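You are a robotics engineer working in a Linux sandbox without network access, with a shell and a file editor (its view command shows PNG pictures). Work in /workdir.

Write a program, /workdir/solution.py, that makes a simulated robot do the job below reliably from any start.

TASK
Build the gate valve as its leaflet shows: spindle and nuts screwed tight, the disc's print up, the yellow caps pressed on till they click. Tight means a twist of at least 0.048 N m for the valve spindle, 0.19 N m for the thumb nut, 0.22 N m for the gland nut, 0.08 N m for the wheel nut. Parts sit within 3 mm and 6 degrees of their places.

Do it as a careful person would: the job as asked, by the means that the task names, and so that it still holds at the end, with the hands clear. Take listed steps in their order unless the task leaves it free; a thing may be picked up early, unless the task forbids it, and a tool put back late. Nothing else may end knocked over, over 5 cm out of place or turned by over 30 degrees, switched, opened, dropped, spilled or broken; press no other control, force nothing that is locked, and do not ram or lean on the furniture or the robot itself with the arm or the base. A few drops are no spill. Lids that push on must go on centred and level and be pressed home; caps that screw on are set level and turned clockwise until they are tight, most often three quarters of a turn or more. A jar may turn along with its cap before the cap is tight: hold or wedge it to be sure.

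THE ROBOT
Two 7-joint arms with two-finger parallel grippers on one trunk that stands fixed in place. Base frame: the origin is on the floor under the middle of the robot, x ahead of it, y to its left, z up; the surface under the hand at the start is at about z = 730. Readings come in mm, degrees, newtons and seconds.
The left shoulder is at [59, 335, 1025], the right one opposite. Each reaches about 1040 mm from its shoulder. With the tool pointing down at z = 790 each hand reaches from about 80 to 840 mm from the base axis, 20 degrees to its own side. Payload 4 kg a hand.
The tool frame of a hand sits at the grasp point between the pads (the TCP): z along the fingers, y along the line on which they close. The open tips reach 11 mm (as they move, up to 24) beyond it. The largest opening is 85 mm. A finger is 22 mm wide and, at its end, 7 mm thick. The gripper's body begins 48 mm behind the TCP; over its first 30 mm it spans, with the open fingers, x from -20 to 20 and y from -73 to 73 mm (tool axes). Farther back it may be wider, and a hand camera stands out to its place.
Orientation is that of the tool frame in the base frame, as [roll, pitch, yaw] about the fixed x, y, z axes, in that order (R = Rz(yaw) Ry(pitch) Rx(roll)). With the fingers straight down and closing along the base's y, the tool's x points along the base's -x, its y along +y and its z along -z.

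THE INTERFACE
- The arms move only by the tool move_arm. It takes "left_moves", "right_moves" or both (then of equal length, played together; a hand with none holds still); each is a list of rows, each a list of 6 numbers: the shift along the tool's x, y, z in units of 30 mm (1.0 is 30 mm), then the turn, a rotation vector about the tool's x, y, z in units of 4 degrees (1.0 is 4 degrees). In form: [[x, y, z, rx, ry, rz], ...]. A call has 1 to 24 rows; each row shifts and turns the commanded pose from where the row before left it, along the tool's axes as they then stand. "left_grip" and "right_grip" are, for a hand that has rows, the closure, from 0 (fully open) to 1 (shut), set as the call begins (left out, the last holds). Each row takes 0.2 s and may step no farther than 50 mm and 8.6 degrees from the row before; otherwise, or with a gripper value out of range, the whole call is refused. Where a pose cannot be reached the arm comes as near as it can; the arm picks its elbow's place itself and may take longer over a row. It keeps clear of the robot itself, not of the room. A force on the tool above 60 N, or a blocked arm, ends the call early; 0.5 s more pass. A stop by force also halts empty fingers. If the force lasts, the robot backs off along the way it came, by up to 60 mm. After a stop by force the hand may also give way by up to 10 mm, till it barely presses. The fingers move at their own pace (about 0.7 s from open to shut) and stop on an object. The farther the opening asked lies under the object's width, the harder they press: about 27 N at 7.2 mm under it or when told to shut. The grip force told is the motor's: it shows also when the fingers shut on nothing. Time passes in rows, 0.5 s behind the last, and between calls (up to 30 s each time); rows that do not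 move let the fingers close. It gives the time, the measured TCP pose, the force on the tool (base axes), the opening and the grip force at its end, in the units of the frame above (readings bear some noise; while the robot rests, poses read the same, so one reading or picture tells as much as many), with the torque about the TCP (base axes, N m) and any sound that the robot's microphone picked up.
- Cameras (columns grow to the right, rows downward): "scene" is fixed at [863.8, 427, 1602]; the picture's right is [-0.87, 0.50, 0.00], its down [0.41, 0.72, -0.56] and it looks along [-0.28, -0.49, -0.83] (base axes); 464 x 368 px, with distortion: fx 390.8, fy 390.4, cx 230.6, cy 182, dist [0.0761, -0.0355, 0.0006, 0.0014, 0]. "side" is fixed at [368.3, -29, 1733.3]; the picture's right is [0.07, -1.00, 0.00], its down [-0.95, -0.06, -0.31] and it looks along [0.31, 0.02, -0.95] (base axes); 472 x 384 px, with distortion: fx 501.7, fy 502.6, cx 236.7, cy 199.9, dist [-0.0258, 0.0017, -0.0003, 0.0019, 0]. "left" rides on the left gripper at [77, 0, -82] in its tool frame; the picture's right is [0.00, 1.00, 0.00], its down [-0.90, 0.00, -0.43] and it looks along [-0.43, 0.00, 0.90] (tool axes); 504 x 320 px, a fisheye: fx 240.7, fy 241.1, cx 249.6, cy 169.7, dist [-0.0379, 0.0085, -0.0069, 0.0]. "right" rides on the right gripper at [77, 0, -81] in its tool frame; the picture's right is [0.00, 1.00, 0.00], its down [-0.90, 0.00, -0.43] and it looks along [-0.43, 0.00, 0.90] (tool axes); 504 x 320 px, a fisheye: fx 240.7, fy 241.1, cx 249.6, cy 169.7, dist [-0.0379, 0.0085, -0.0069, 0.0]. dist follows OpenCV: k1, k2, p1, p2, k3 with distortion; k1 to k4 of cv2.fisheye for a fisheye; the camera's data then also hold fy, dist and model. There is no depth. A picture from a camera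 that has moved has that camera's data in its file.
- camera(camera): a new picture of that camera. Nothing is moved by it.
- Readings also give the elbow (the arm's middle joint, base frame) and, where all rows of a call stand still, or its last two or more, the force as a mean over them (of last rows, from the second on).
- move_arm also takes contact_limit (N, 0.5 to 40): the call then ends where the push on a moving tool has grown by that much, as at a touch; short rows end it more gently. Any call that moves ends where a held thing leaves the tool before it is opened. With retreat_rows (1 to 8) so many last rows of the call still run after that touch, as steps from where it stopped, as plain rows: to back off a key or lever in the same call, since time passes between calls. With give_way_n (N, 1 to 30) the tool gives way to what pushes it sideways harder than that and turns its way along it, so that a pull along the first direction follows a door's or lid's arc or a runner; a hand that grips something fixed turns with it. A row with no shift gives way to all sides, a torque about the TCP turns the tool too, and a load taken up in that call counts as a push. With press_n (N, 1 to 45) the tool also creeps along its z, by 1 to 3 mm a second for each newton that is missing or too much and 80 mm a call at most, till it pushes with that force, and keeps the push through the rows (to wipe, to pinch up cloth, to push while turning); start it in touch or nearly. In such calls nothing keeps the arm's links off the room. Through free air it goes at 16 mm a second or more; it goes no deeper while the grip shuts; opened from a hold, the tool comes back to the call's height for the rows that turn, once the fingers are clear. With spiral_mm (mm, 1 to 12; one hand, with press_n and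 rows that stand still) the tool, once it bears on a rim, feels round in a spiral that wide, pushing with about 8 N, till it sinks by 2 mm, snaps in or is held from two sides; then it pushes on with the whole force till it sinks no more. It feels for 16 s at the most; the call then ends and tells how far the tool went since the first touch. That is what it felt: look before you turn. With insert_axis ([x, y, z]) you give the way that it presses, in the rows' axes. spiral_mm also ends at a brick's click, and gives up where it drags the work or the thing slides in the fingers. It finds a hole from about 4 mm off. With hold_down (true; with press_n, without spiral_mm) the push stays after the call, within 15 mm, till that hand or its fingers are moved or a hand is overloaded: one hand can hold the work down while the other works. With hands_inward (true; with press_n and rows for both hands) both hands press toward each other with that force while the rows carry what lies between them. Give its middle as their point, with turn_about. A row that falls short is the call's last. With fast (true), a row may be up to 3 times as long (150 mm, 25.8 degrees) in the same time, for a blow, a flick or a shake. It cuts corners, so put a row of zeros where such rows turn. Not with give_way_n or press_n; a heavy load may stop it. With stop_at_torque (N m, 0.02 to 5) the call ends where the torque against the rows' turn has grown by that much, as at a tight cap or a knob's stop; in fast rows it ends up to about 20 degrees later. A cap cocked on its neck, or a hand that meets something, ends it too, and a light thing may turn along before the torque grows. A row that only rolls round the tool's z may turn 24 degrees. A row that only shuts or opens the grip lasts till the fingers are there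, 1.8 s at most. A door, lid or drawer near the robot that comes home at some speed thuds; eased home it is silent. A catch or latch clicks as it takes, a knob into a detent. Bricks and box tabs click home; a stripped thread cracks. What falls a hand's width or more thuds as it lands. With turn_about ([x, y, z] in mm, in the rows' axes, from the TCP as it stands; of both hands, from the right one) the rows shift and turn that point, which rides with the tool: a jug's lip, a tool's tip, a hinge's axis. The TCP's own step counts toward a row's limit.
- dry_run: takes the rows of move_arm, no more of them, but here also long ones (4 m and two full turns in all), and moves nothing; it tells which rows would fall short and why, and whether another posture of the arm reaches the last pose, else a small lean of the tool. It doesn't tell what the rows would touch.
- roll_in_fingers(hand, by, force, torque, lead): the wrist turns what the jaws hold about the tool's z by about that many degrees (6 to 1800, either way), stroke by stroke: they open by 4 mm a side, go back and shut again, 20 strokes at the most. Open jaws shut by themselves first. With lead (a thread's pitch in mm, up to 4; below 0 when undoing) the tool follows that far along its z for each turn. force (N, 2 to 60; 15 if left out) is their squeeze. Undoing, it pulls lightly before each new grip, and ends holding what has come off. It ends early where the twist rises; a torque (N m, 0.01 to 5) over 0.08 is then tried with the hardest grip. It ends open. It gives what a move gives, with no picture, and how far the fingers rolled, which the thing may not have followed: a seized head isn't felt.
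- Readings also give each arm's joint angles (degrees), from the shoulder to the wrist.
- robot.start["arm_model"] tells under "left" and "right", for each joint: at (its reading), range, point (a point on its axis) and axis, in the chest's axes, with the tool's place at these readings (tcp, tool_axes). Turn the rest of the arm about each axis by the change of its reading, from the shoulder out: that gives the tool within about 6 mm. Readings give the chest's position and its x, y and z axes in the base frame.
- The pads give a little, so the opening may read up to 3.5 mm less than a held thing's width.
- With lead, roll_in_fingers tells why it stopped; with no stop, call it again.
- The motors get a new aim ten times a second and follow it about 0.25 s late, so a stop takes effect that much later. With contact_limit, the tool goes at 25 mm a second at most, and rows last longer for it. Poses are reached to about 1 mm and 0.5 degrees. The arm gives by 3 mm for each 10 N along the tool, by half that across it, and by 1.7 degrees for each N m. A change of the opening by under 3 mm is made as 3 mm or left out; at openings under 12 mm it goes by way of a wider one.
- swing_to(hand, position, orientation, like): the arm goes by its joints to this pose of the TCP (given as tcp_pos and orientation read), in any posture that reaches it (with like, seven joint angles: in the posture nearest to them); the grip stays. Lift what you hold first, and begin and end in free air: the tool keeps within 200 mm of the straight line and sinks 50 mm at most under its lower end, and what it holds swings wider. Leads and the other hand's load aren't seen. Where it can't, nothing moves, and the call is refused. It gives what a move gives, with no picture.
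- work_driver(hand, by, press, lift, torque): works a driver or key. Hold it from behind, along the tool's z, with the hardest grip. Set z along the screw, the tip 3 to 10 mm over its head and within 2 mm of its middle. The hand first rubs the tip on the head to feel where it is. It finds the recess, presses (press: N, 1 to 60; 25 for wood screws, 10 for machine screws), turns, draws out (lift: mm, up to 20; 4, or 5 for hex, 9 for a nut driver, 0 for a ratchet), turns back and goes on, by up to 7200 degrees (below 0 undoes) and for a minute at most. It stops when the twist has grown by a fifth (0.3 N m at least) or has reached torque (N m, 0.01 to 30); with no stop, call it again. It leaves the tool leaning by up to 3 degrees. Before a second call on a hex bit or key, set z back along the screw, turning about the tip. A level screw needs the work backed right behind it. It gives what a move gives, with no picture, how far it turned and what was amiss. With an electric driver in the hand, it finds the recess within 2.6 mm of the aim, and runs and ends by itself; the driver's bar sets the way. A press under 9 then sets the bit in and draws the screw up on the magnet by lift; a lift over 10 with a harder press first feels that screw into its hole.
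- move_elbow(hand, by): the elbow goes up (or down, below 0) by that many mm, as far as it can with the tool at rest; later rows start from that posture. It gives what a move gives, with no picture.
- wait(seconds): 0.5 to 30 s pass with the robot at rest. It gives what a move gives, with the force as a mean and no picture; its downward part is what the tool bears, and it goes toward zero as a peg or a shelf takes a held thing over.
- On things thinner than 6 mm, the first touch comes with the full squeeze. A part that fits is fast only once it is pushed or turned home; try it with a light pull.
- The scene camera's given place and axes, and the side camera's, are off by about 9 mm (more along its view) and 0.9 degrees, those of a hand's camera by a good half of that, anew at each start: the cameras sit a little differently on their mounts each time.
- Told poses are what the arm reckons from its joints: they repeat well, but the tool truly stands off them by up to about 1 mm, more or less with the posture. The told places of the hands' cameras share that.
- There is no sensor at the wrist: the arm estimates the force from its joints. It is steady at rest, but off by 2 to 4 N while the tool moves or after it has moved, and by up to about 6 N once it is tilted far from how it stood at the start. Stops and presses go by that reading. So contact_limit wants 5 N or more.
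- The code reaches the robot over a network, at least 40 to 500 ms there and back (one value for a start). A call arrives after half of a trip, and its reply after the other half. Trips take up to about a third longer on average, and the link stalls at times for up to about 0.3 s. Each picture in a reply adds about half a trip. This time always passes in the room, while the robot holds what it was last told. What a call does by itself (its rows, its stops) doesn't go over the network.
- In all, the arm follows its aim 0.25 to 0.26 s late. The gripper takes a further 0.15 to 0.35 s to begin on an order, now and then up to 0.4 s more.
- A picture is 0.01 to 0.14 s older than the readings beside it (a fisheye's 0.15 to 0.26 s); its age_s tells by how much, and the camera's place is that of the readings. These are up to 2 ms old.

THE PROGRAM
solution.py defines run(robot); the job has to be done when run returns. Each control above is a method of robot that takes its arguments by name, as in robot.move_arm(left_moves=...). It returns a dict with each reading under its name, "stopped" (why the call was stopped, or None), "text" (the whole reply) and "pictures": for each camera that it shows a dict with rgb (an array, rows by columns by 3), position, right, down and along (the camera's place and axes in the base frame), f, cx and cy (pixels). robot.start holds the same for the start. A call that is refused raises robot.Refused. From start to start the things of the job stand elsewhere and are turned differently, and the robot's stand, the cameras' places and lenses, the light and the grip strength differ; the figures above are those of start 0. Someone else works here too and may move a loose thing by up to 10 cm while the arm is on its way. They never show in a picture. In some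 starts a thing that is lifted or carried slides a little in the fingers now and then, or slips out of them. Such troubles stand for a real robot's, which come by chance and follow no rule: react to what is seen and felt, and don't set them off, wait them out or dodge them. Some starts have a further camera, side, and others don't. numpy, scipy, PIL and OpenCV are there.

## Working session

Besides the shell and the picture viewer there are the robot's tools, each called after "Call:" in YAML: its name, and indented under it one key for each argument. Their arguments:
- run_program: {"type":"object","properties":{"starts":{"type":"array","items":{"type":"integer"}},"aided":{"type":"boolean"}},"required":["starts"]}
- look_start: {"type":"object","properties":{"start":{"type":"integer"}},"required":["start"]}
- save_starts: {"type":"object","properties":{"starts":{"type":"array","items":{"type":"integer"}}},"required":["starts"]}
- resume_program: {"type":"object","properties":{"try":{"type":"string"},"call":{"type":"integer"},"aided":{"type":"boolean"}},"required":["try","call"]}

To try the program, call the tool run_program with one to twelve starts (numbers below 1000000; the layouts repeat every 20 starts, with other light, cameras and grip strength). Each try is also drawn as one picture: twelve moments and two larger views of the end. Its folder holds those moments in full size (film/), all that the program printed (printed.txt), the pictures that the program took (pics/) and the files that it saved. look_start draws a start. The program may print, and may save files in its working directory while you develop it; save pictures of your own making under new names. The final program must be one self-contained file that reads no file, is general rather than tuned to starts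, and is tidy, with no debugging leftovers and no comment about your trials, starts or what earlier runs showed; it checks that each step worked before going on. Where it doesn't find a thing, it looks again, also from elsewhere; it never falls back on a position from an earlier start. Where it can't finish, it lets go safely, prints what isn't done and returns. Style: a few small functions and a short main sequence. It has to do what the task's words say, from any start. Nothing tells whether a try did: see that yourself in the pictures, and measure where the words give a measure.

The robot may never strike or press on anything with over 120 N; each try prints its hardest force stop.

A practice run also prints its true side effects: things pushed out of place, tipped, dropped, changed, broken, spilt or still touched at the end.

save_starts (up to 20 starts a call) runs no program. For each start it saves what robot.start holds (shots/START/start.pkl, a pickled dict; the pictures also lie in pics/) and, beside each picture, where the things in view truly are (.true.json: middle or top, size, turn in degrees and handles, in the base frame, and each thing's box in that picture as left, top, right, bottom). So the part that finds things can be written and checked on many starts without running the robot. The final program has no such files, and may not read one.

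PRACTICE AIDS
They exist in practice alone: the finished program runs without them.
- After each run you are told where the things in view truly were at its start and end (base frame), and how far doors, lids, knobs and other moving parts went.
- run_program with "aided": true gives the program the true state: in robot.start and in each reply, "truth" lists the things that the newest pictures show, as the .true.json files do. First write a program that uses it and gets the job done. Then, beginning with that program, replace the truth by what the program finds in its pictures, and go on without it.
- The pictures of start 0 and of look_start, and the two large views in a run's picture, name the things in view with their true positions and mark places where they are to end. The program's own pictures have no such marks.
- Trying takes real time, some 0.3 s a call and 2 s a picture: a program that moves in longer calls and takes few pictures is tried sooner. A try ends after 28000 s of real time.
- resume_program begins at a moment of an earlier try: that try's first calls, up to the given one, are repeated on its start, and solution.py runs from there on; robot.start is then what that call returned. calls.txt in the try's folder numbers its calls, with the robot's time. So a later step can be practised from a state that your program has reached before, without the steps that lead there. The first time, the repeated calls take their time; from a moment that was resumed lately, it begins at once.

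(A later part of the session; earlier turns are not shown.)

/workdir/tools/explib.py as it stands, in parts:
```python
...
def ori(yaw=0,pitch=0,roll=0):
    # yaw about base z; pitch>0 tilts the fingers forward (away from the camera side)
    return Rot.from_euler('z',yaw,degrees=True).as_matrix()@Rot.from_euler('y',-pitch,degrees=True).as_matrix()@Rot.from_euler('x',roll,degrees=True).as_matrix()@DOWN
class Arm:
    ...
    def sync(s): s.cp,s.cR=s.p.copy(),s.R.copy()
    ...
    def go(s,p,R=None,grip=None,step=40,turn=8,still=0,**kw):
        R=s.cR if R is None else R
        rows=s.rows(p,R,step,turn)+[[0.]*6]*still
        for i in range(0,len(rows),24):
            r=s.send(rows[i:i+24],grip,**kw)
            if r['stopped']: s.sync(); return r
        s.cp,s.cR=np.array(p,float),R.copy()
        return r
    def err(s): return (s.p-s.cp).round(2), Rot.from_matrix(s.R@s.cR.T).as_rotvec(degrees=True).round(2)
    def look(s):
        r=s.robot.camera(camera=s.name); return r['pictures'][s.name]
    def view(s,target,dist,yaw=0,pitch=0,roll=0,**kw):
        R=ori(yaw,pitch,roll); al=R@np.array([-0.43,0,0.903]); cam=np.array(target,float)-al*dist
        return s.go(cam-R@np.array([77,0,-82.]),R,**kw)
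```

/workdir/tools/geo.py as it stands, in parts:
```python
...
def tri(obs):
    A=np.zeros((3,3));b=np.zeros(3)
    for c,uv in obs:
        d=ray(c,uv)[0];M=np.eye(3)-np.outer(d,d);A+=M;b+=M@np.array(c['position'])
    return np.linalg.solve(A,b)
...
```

View /workdir/view/a.png

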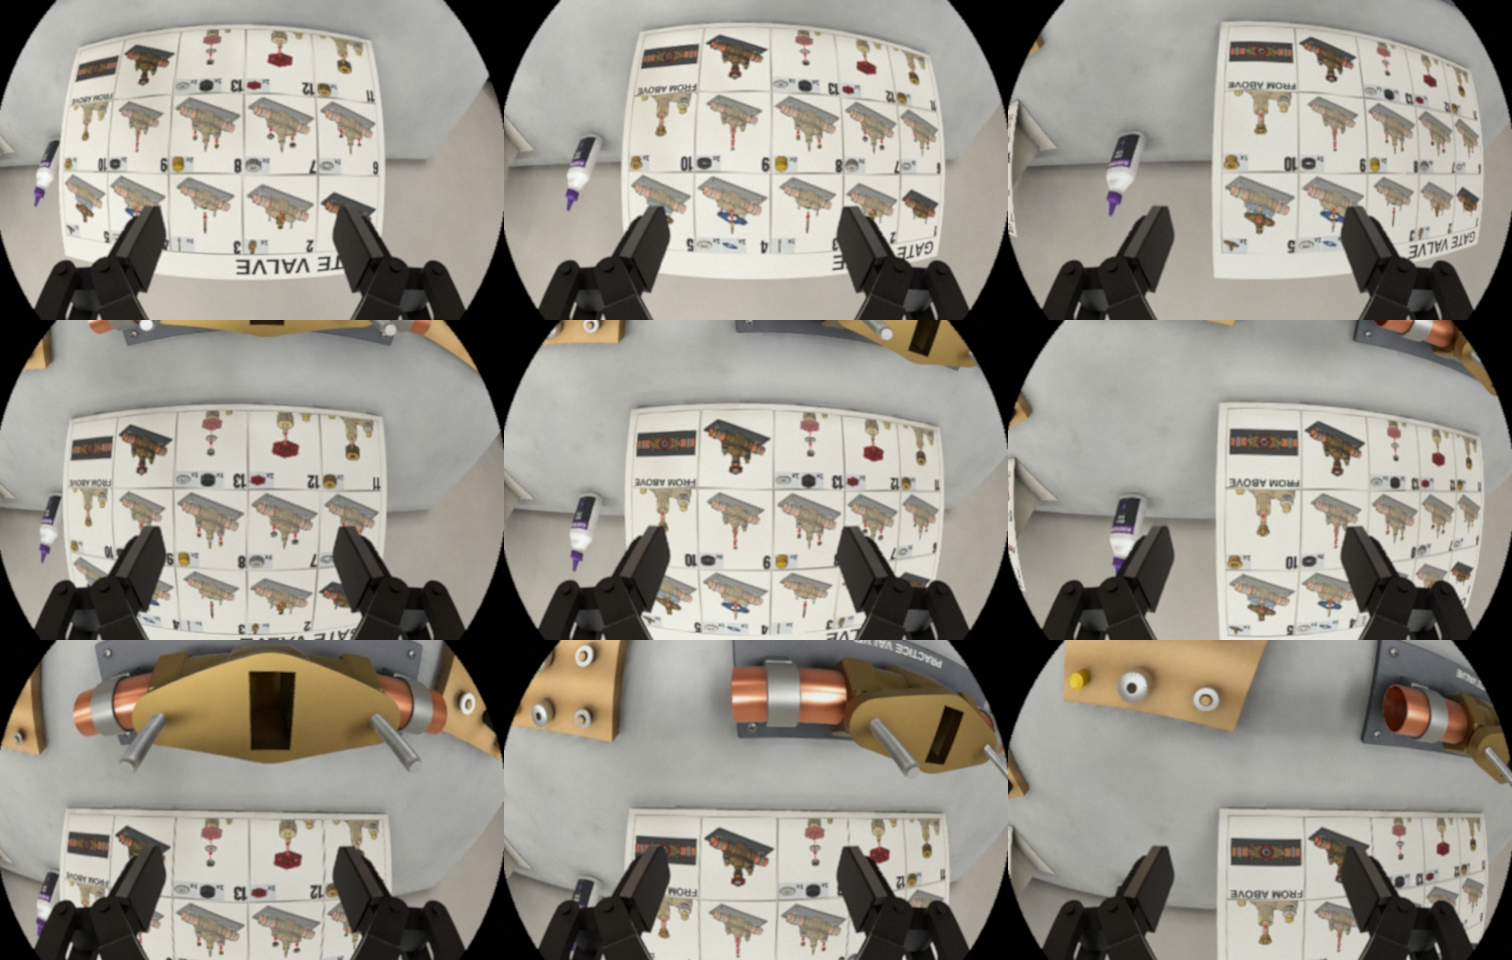

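```bash
cd /workdir; python3 - <<'EOF'
import sys; sys.path.insert(0,'/workdir/tools')
from geo import *
from PIL import Image
P=pickle.load(open('runs/003_start0/leaf.pkl','rb'))[1:]
br=tri([(P[0],(77,47)),(P[1],(640-504,32)),(P[2],(1221-1008,23)),(P[5],(1219-1008,403-320)),(P[3],(72,418-320))])
bl=tri([(P[0],(372,41)),(P[1],(930-504,54)),(P[3],(382,416-320)),(P[4],(930-504,422-320)),(P[6],(384,812-640))])
tr=tri([(P[2],(1214-1008,277)),(P[0],(64,256))])
print(br,bl,tr)
EOF
```

```text
[ 863.21893567 -284.89196942  730.43615753] [890.01739703 143.08832554 717.60500997] [1011.10179019 -290.97646303  992.90084406]
```

```bash
cd /workdir; python3 - <<'EOF'
import re
s=open('tools/explib.py').read()
s=s.replace("""        s.cp,s.cR=np.array(p,float),R.copy()
""","""        s.cp,s.cR=np.array(p,float),R.copy()
        if np.linalg.norm(s.p-s.cp)>3: print('short',s.name,s.err(),r['text'][-300:]); s.sync()
""")
open('tools/explib.py','w').write(s)
EOF
cat > solution.py <<'EOF'
import sys, os
sys.path.insert(0,'/workdir/tools')
from explib import *
def camto(A,cam,yaw,pitch):
    R=ori(yaw,pitch); return A.go(np.array(cam)-R@np.array([77,0,-82.]),R)
def run(robot):
    R=Arm(robot,'right'); L=Arm(robot,'left')
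    pics=[]
    o=np.array([875,-75,731.]); up=np.array([0.49,-0.03,0.87]); left=np.array([0.06,1,0]); n=np.array([-0.87,0.055,0.49])
    for A,ys in [(R,[-165,-82,0]),(L,[165,82])]:
        home=A.p.copy()
        A.go([700,-150 if A is R else 150,1080],ori(0,40))
        for h,d,pt in [(225,135,50),(150,140,40),(100,150,25)]:
            for y in ys:
                camto(A,o+up*h+left*y+n*d,-3,pt); print(A.p,A.err(),A.r['stopped']); pics.append(A.look())
        A.go(A.p+[-60,0,120]); A.go(home,ori())
    pickle.dump(pics,open('leaf.pkl','wb'))
EOF
```

```text
(no output)
```

Call:
run_program:
  starts: [0]

```text
start 0: the program ran to its end; ended at 48 s after 36 calls; force stops 0; side effects: none; picture: runs/004_start0/film.png
truly, at the start (base frame, mm): gate wedge middle [735.0, 276.0, 785.0], turned -96.0 degrees; thrust washer middle [724.0, 163.0, 757.0], turned -96.0 degrees; bonnet gasket middle [571.0, 238.0, 758.0], turned -96.0 degrees; valve bonnet middle [621.0, 33.0, 762.0], turned -76.0 degrees; bonnet washer middle [744.0, -276.0, 757.0], turned -110.0 degrees; bonnet washer middle [692.0, -257.0, 757.0], turned -110.0 degrees; packing ring middle [660.0, 283.0, 757.0], turned -96.0 degrees; packing ring middle [654.0, 229.0, 757.0], turned -96.0 degrees; packing ring middle [648.0, 176.0, 757.0], turned -96.0 degrees; packing gland middle [640.0, -238.0, 754.0], turned -110.0 degrees; spare handwheel middle [611.0, -122.0, 734.0], turned -49.0 degrees; wheel disc middle [622.0, -288.0, 757.0], turned -110.0 degrees; valve spindle middle [730.0, 216.0, 807.0], turned -96.0 degrees; thumb nut middle [725.0, -326.0, 755.0], turned -110.0 degrees; stud cap middle [706.0, -377.0, 755.0], turned -110.0 degrees; thumb nut middle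 [673.0, -307.0, 755.0], turned -110.0 degrees
truly, at the end (base frame, mm): gate wedge middle [735.0, 276.0, 785.0], turned -96.0 degrees; thrust washer middle [724.0, 163.0, 757.0], turned -96.0 degrees; bonnet gasket middle [571.0, 238.0, 758.0], turned -96.0 degrees; valve bonnet middle [621.0, 33.0, 762.0], turned -76.0 degrees; bonnet washer middle [744.0, -276.0, 757.0], turned -110.0 degrees; bonnet washer middle [692.0, -257.0, 757.0], turned -110.0 degrees; packing ring middle [660.0, 283.0, 757.0], turned -96.0 degrees; packing ring middle [654.0, 229.0, 757.0], turned -96.0 degrees; packing ring middle [648.0, 176.0, 757.0], turned -96.0 degrees; packing gland middle [640.0, -238.0, 754.0], turned -110.0 degrees; spare handwheel middle [611.0, -122.0, 734.0], turned -49.0 degrees; wheel disc middle [622.0, -288.0, 757.0], turned -110.0 degrees; valve spindle middle [730.0, 216.0, 807.0], turned -96.0 degrees; thumb nut middle [725.0, -326.0, 755.0], turned -110.0 degrees; stud cap middle [706.0, -377.0, 755.0], turned -110.0 degrees; thumb nut middle [673.0, -307.0, 755.0], turned -110.0 degrees
.8]
right_elbow: [188.2, -327.0, 1426.1]
left joints allow a turn about the tool's z of: [10.0, -330.0]
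chest position: [0.0, 0.2, 1024.9]
chest axes: [[1.0, 0.0, 0.0], [0.0, 1.0, 0.0], [0.0, 0.0, 1.0]]
[ 970.    89.3 1004.4] (array([0., 0., 0.]), array([0., 0., 0.])) None
short left (array([-15.48,  78.8 ,   3.42]), array([-0.12,  0.11, -0.15])) r_width: 85.1
right_gripper_force: 0.1
right_joint angles: [3.7, 17.8, -10.4, 83.6, 3.1, 78.7, 165.8]
right_elbow: [188.2, -327.0, 1426.1]
left joints allow a turn about the tool's z of: [10.0, -330.0]
chest position: [0.0, 0.2, 1024.9]
chest axes: [[1.0, 0.0, 0.0], [0.0, 1.0, 0.0], [0.0, 0.0, 1.0]]
[ 969.4   80.6 1002.6] (array([0., 0., 0.]), array([0., 0., 0.])) None
[946.4  87.2 916.5] (array([-1.74, -0.15, -0.28]), array([-0.03, -0.6 ,  0.2 ])) None
short left (array([ 3.34, 83.15,  0.12]), array([-0.03, -0.6 ,  0.2 ])) r_width: 85.1
right_gripper_force: 0.0
right_joint angles: [3.7, 17.9, -10.4, 83.6, 3.1, 78.7, 165.8]
right_elbow: [188.2, -327.0, 1426.1]
left joints allow a turn about the tool's z of: [10.0, -330.0]
chest position: [0.0, 0.2, 1024.9]
chest axes: [[1.0, 0.0, 0.0], [0.0, 1.0, 0.0], [0.0, 0.0, 1.0]]
[946.5  87.5 916.9] (array([0., 0., 0.]), array([0., 0., 0.])) None
short left (array([32.7 , -1.18, 58.38]), array([ -0.93, -13.77,   0.24])) r_width: 85.1
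right_gripper_force: 0.1
right_joint angles: [3.7, 17.8, -10.4, 83.6, 3.1, 78.7, 165.8]
right_elbow: [188.2, -327.0, 1426.1]
left joints allow a turn about the tool's z of: [10.0, -330.0]
chest position: [0.0, 0.2, 1024.9]
chest axes: [[1.0, 0.0, 0.0], [0.0, 1.0, 0.0], [0.0, 0.0, 1.0]]
[940.4  88.6 908.1] (array([0., 0., 0.]), array([0., 0., 0.])) None
short left (array([34.28, 77.42, 54.88]), array([ -0.59, -13.39,   0.25])) r_width: 85.1
right_gripper_force: 0.1
right_joint angles: [3.7, 17.8, -10.4, 83.6, 3.1, 78.7, 165.8]
right_elbow: [188.2, -327.0, 1426.1]
left joints allow a turn about the tool's z of: [10.0, -330.0]
chest position: [0.0, 0.2, 1024.9]
chest axes: [[1.0, 0.0, 0.0], [0.0, 1.0, 0.0], [0.0, 0.0, 1.0]]
[937.   84.2 904.6] (array([0., 0., 0.]), array([0., 0., 0.])) None
short left (array([0.3, 3.7, 1.1]), array([-0.3, -0.2, -0.2])) r_width: 85.1
right_gripper_force: 0.1
right_joint angles: [3.7, 17.9, -10.4, 83.6, 3.1, 78.7, 165.8]
right_elbow: [188.2, -327.0, 1426.1]
left joints allow a turn about the tool's z of: [70.0, -330.0]
chest position: [0.0, 0.2, 1024.9]
chest axes: [[1.0, 0.0, 0.0], [0.0, 1.0, 0.0], [0.0, 0.0, 1.0]]
```

```bash
cd /workdir; cat > tools/leaf.py <<'EOF'
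import sys; sys.path.insert(0,'/workdir/tools')
from geo import *
from PIL import Image
P=pickle.load(open('runs/004_start0/leaf.pkl','rb'))
W=Image.new('RGB',(504*4,320*4))
for i,p in enumerate(P): W.paste(Image.fromarray(p['rgb'][::-1,::-1]),((i%4)*504,(i//4)*320))
W.save('view/a.png')
EOF
python3 tools/leaf.py
```

```text
(no output)
```

View /workdir/view/a.png

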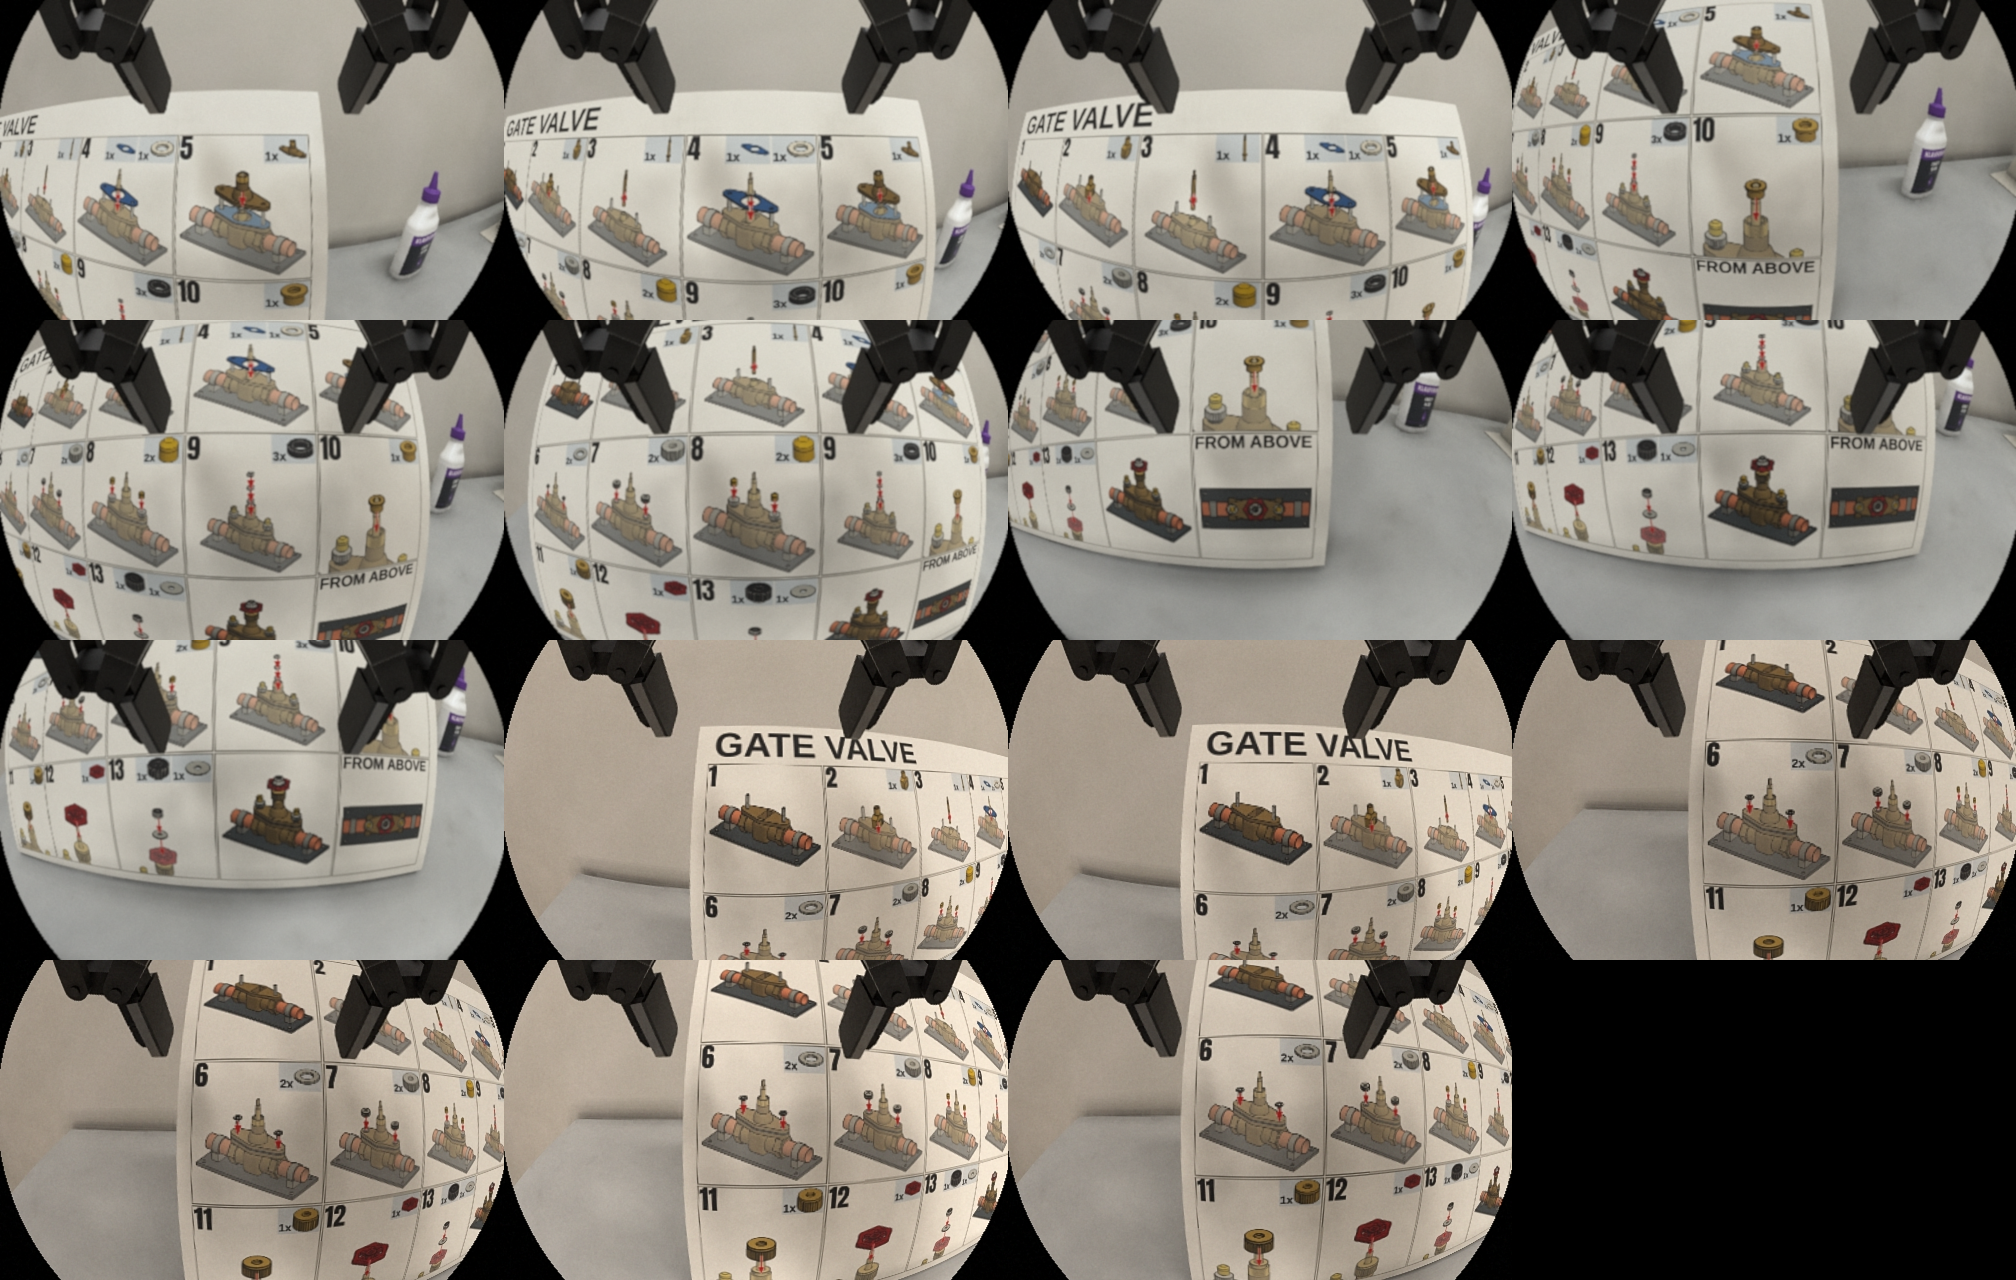

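```bash
cd /workdir; python3 - <<'EOF'
from PIL import Image
im=Image.open('view/a.png')
boxes=[(700,760,830,900),(820,760,920,900),(1135,130,1268,285),(683,130,823,285),(176,130,316,285),(190,1058,326,1208),(585,432,690,580),(686,432,826,580),(183,430,322,580),(1690,112,1826,260),(1190,1170,1330,1280),(1320,1160,1440,1280),(104,748,218,880),(212,748,345,880),(1190,430,1320,565)]
W=Image.new('RGB',(5*400,3*440),'white')
for i,b in enumerate(boxes):
    c=im.crop(b); s=min(400/c.width,440/c.height); W.paste(c.resize((int(c.width*s),int(c.height*s)),Image.LANCZOS),((i%5)*400,(i//5)*440))
W.save('view/leaflet.png')
EOF
```

```text
(no output)
```

View /workdir/view/leaflet.png

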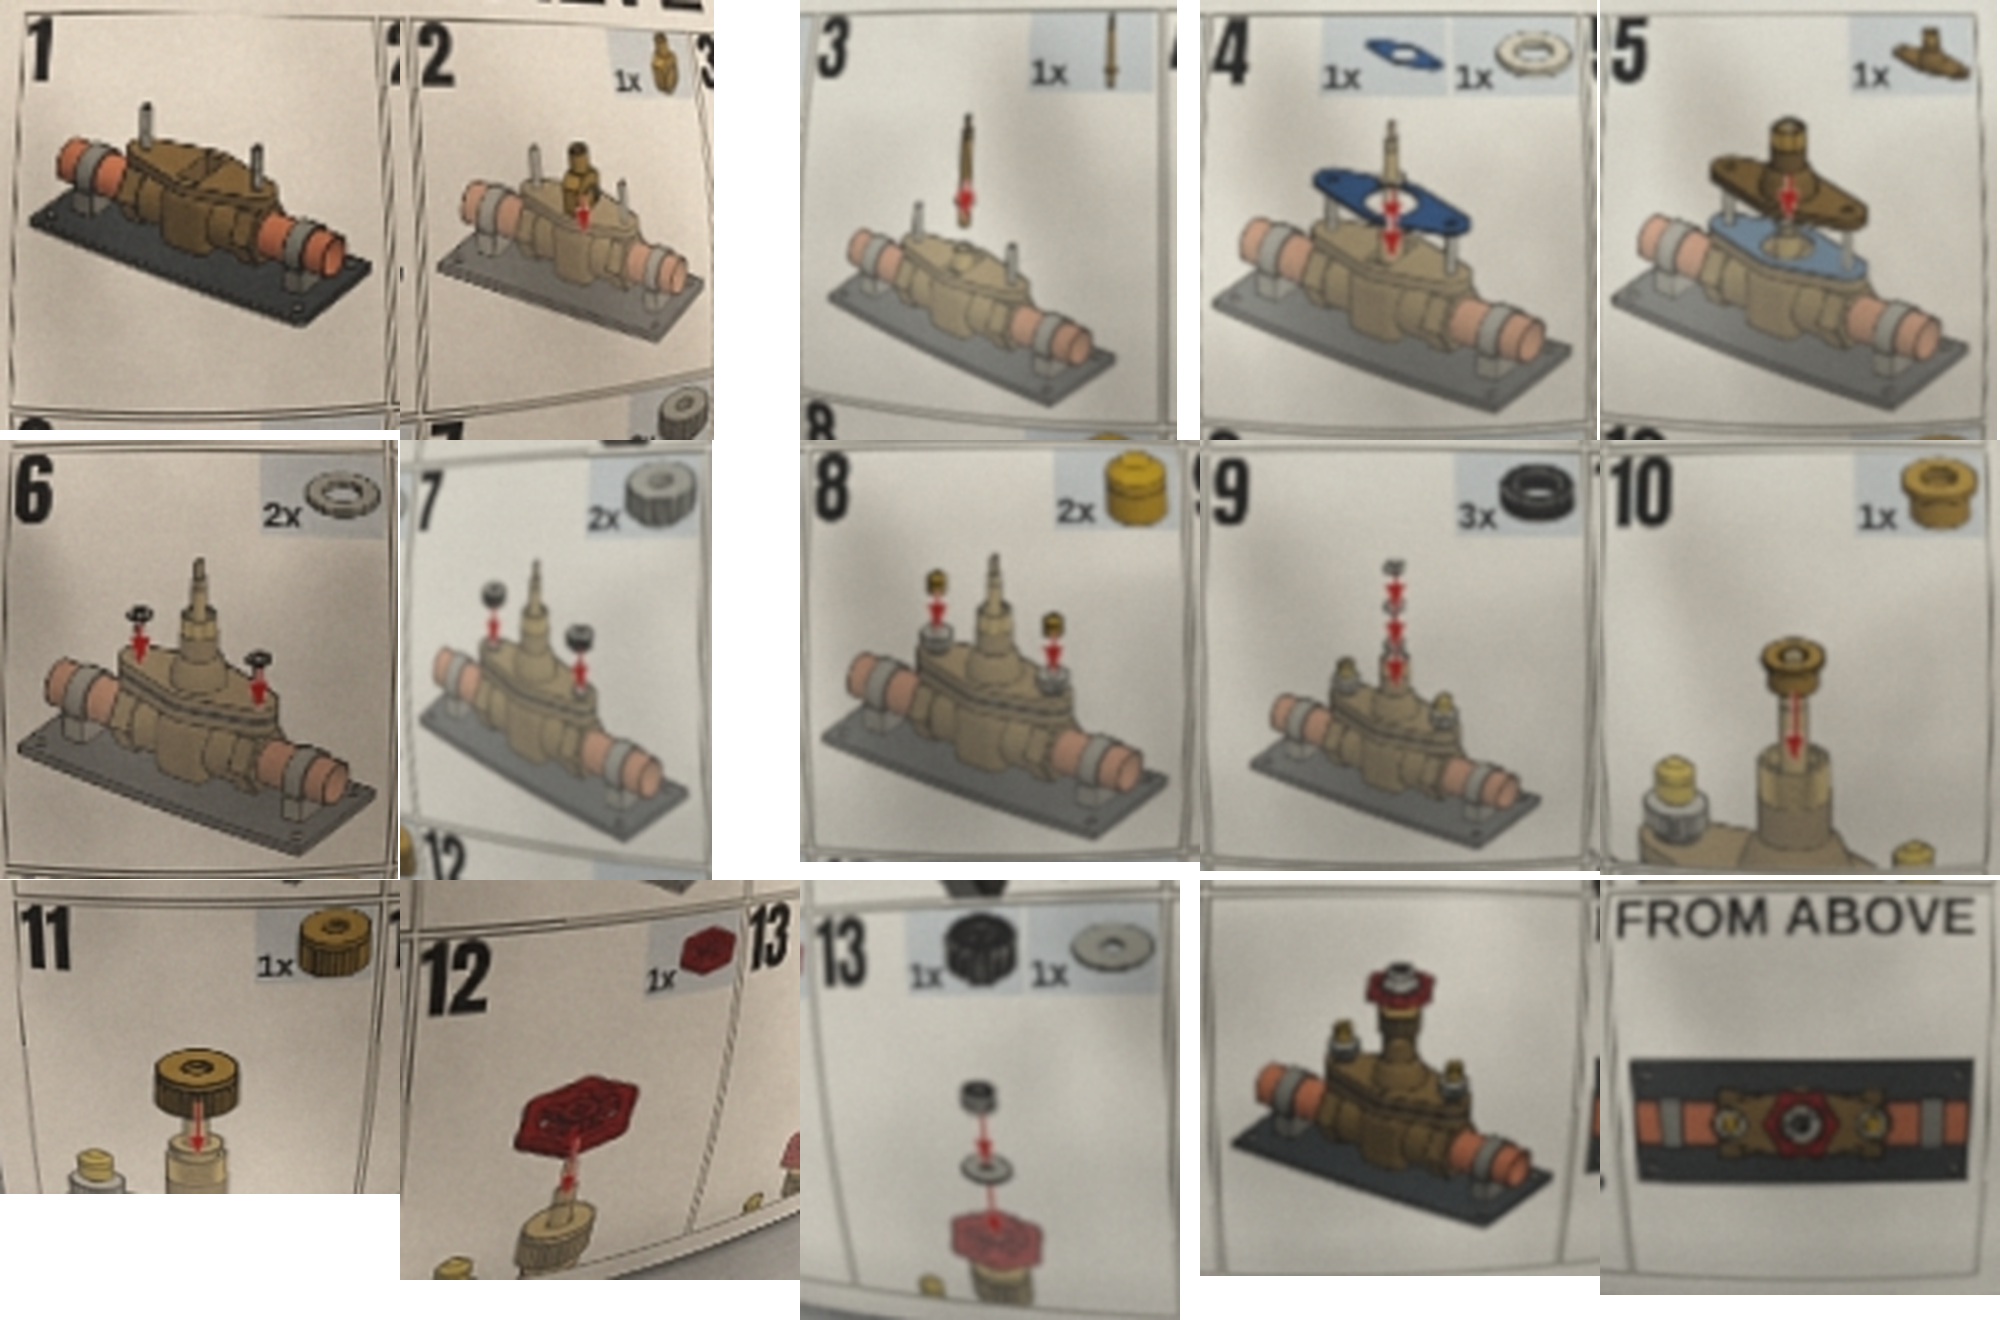

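```bash
cd /workdir; sed -i "s/print('short',s.name,s.err(),r\['text'\]\[-300:\])/print('short',s.name,s.err())/" tools/explib.py
cat > solution.py <<'EOF'
import sys, os
sys.path.insert(0,'/workdir/tools')
from explib import *
def camto(A,cam,yaw,pitch):
    R=ori(yaw,pitch); return A.go(np.array(cam)-R@np.array([77,0,-82.]),R)
def run(robot):
    R=Arm(robot,'right'); L=Arm(robot,'left')
    pics=[]
    def shot(A,*a,**k):
        A.view(*a,**k); p=A.look(); p['tcp']=A.p.copy(); p['R']=A.R.copy(); p['hand']=A.name; pics.append(p); print(len(pics)-1,A.p,A.r['stopped'],A.r[A.name+'_joint angles'][-1],A.r.get(A.name+" joints allow a turn about the tool's z of"))
    hl,hr=L.p.copy(),R.p.copy()
    L.go([600,230,1000],ori(0))
    shot(L,[650,230,757],260,0,-25)
    shot(L,[732,240,866],110,0,-25)
    shot(L,[730,216,820],150,0,10)
    shot(L,[730,216,820],150,0,35)
    shot(L,[735,276,800],140,0,35)
    L.go([620,230,950],ori(0))
    shot(L,[600,235,757],140,0,-25)
    shot(L,[690,180,757],150,0,0)
    L.go([620,200,980],ori(0))
    shot(L,[621,33,770],160,0,-25)
    shot(L,[621,33,760],160,0,25)
    L.go([620,150,1000],ori(0))
    L.go(hl+[0,100,0],ori())
    R.go([600,-230,1000],ori(0))
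    shot(R,[660,-290,757],200,0,-25)
    shot(R,[610,-290,757],125,0,-25)
    shot(R,[700,-310,757],125,0,-25)
    shot(R,[610,-290,757],140,0,25)
    shot(R,[700,-310,757],140,0,25)
    shot(R,[611,-122,739],115,0,-25)
    shot(R,[611,-122,739],140,0,20)
    R.go([620,-100,1000],ori(0))
    shot(R,[729,-23,820],160,0,-25)
    shot(R,[729,-23,820],170,0,30)
    pickle.dump(pics,open('parts.pkl','wb'))
EOF
```

```text
(no output)
```

Call:
run_program:
  starts: [0]
  aided: true

```text
start 0: the program ran to its end; ended at 57 s after 43 calls; force stops 0; side effects: none; picture: runs/005_start0/film.png
truly, at the start (base frame, mm): gate wedge middle [735.0, 276.0, 785.0], turned -96.0 degrees; thrust washer middle [724.0, 163.0, 757.0], turned -96.0 degrees; bonnet gasket middle [571.0, 238.0, 758.0], turned -96.0 degrees; valve bonnet middle [621.0, 33.0, 762.0], turned -76.0 degrees; bonnet washer middle [744.0, -276.0, 757.0], turned -110.0 degrees; bonnet washer middle [692.0, -257.0, 757.0], turned -110.0 degrees; packing ring middle [660.0, 283.0, 757.0], turned -96.0 degrees; packing ring middle [654.0, 229.0, 757.0], turned -96.0 degrees; packing ring middle [648.0, 176.0, 757.0], turned -96.0 degrees; packing gland middle [640.0, -238.0, 754.0], turned -110.0 degrees; spare handwheel middle [611.0, -122.0, 734.0], turned -49.0 degrees; wheel disc middle [622.0, -288.0, 757.0], turned -110.0 degrees; valve spindle middle [730.0, 216.0, 807.0], turned -96.0 degrees; thumb nut middle [725.0, -326.0, 755.0], turned -110.0 degrees; stud cap middle [706.0, -377.0, 755.0], turned -110.0 degrees; thumb nut middle [673.0, -307.0, 755.0], turned -110.0 degrees
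truly, at the end (base frame, mm): gate wedge middle [735.0, 279.0, 785.0], turned -95.0 degrees; thrust washer middle [727.0, 167.0, 757.0], turned -95.0 degrees; bonnet gasket middle [574.0, 240.0, 758.0], turned -94.0 degrees; valve bonnet middle [621.0, 33.0, 762.0], turned -76.0 degrees; bonnet washer middle [744.0, -276.0, 757.0], turned -110.0 degrees; bonnet washer middle [692.0, -257.0, 757.0], turned -110.0 degrees; packing ring middle [660.0, 285.0, 757.0], turned -95.0 degrees; packing ring middle [655.0, 231.0, 757.0], turned -95.0 degrees; packing ring middle [651.0, 178.0, 757.0], turned -95.0 degrees; packing gland middle [639.0, -237.0, 754.0], turned -107.0 degrees; spare handwheel middle [611.0, -122.0, 734.0], turned -49.0 degrees; wheel disc middle [622.0, -288.0, 757.0], turned -110.0 degrees; valve spindle middle [732.0, 220.0, 807.0], turned -100.0 degrees; thumb nut middle [725.0, -326.0, 755.0], turned -110.0 degrees; stud cap middle [706.0, -377.0, 755.0], turned -110.0 degrees; thumb nut middle [673.0, -307.0, 755.0], turned -110.0 degrees
short left (array([-23.03,  -0.8 ,  25.83]), array([-0.19, -7.  ,  0.07]))
0 [660.  229.2 936. ] None 167.3 [10.0, -340.0]
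short left (array([-106.14,   -9.8 ,   66.35]), array([-0.09, -7.1 ,  0.04]))
1 [660.1 230.2 935.5] None 168.0 [10.0, -340.0]
2 [733.4 214.8 874.3] None 150.3 [30.0, -360.0]
3 [710.  215.9 871.4] None 110.5 [70.0, -360.0]
short left (array([ 0.72, -8.8 ,  3.48]), array([-0.49, -0.2 , -0.75]))
4 [724.  267.2 849.5] None 113.7 [70.0, -360.0]
short left (array([ 0. ,  6.6, -4. ]), array([ 0.4, -0.2,  0.6]))
5 [634.2 235.3 791.2] None 162.5 [10.0, -350.0]
6 [702.1 180.4 809.4] None 151.3 [30.0, -360.0]
short left (array([-10.54,  51.3 ,  47.64]), array([ 0.21, -7.5 ,  0.23]))
7 [644.3  84.3 870.8] None 156.3 [20.0, -330.0]
8 [601.1  34.1 820.6] None 98.4 [80.0, -360.0]
short right (array([-20.41,  13.6 ,  31.53]), array([-0.11, -5.6 , -0.26]))
9 [ 673.1 -276.4  881.7] None 171.1 [350.0, 0.0]
10 [ 643.3 -290.7  775.4] None 166.6 [350.0, -10.0]
short right (array([-71.32,  14.7 ,   0.24]), array([0.18, 0.  , 0.02]))
11 [ 662.8 -295.3  775.4] None 175.6 [350.0, 0.0]
12 [ 606.5 -289.3  804.8] None 101.0 [280.0, -70.0]
13 [ 696.3 -309.1  804.1] None 118.5 [290.0, -50.0]
short right (array([-0.2 , -5.8 ,  1.34]), array([ 0.1 , -2.1 ,  0.26]))
14 [ 645.  -127.8  748.5] None 159.1 [330.0, -10.0]
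15 [ 612.2 -123.4  786.9] None 94.5 [270.0, -80.0]
short right (array([-98.64, -53.3 ,  86.94]), array([  0.1 , -17.3 ,  -0.03]))
16 [664.2 -76.3 960.1] None 154.2 [330.0, -20.0]
17 [696.6 -22.8 884.6] None 102.0 [280.0, -70.0]
```

```bash
cd /workdir; cat > tools/mont.py <<'EOF'
import sys,pickle
from PIL import Image, ImageDraw
# mont.py pkl out cols scale idx...
P=pickle.load(open(sys.argv[1],'rb')); cols=int(sys.argv[3]); s=float(sys.argv[4]); idx=[int(a) for a in sys.argv[5:]] or range(len(P))
w,h=int(504*s),int(320*s); W=Image.new('RGB',(w*cols,h*((len(idx)+cols-1)//cols)))
for k,i in enumerate(idx):
    im=Image.fromarray(P[i]['rgb']).resize((w,h),Image.LANCZOS); ImageDraw.Draw(im).text((3,3),str(i),fill=(255,255,0)); W.paste(im,((k%cols)*w,(k//cols)*h))
W.save(sys.argv[2])
EOF
python3 tools/mont.py runs/005_start0/parts.pkl view/a.png 2 2 2 3 4 5 6 8; python3 tools/mont.py runs/005_start0/parts.pkl view/b.png 2 2 10 12 13 14 15 17
```

```text
(no output)
```

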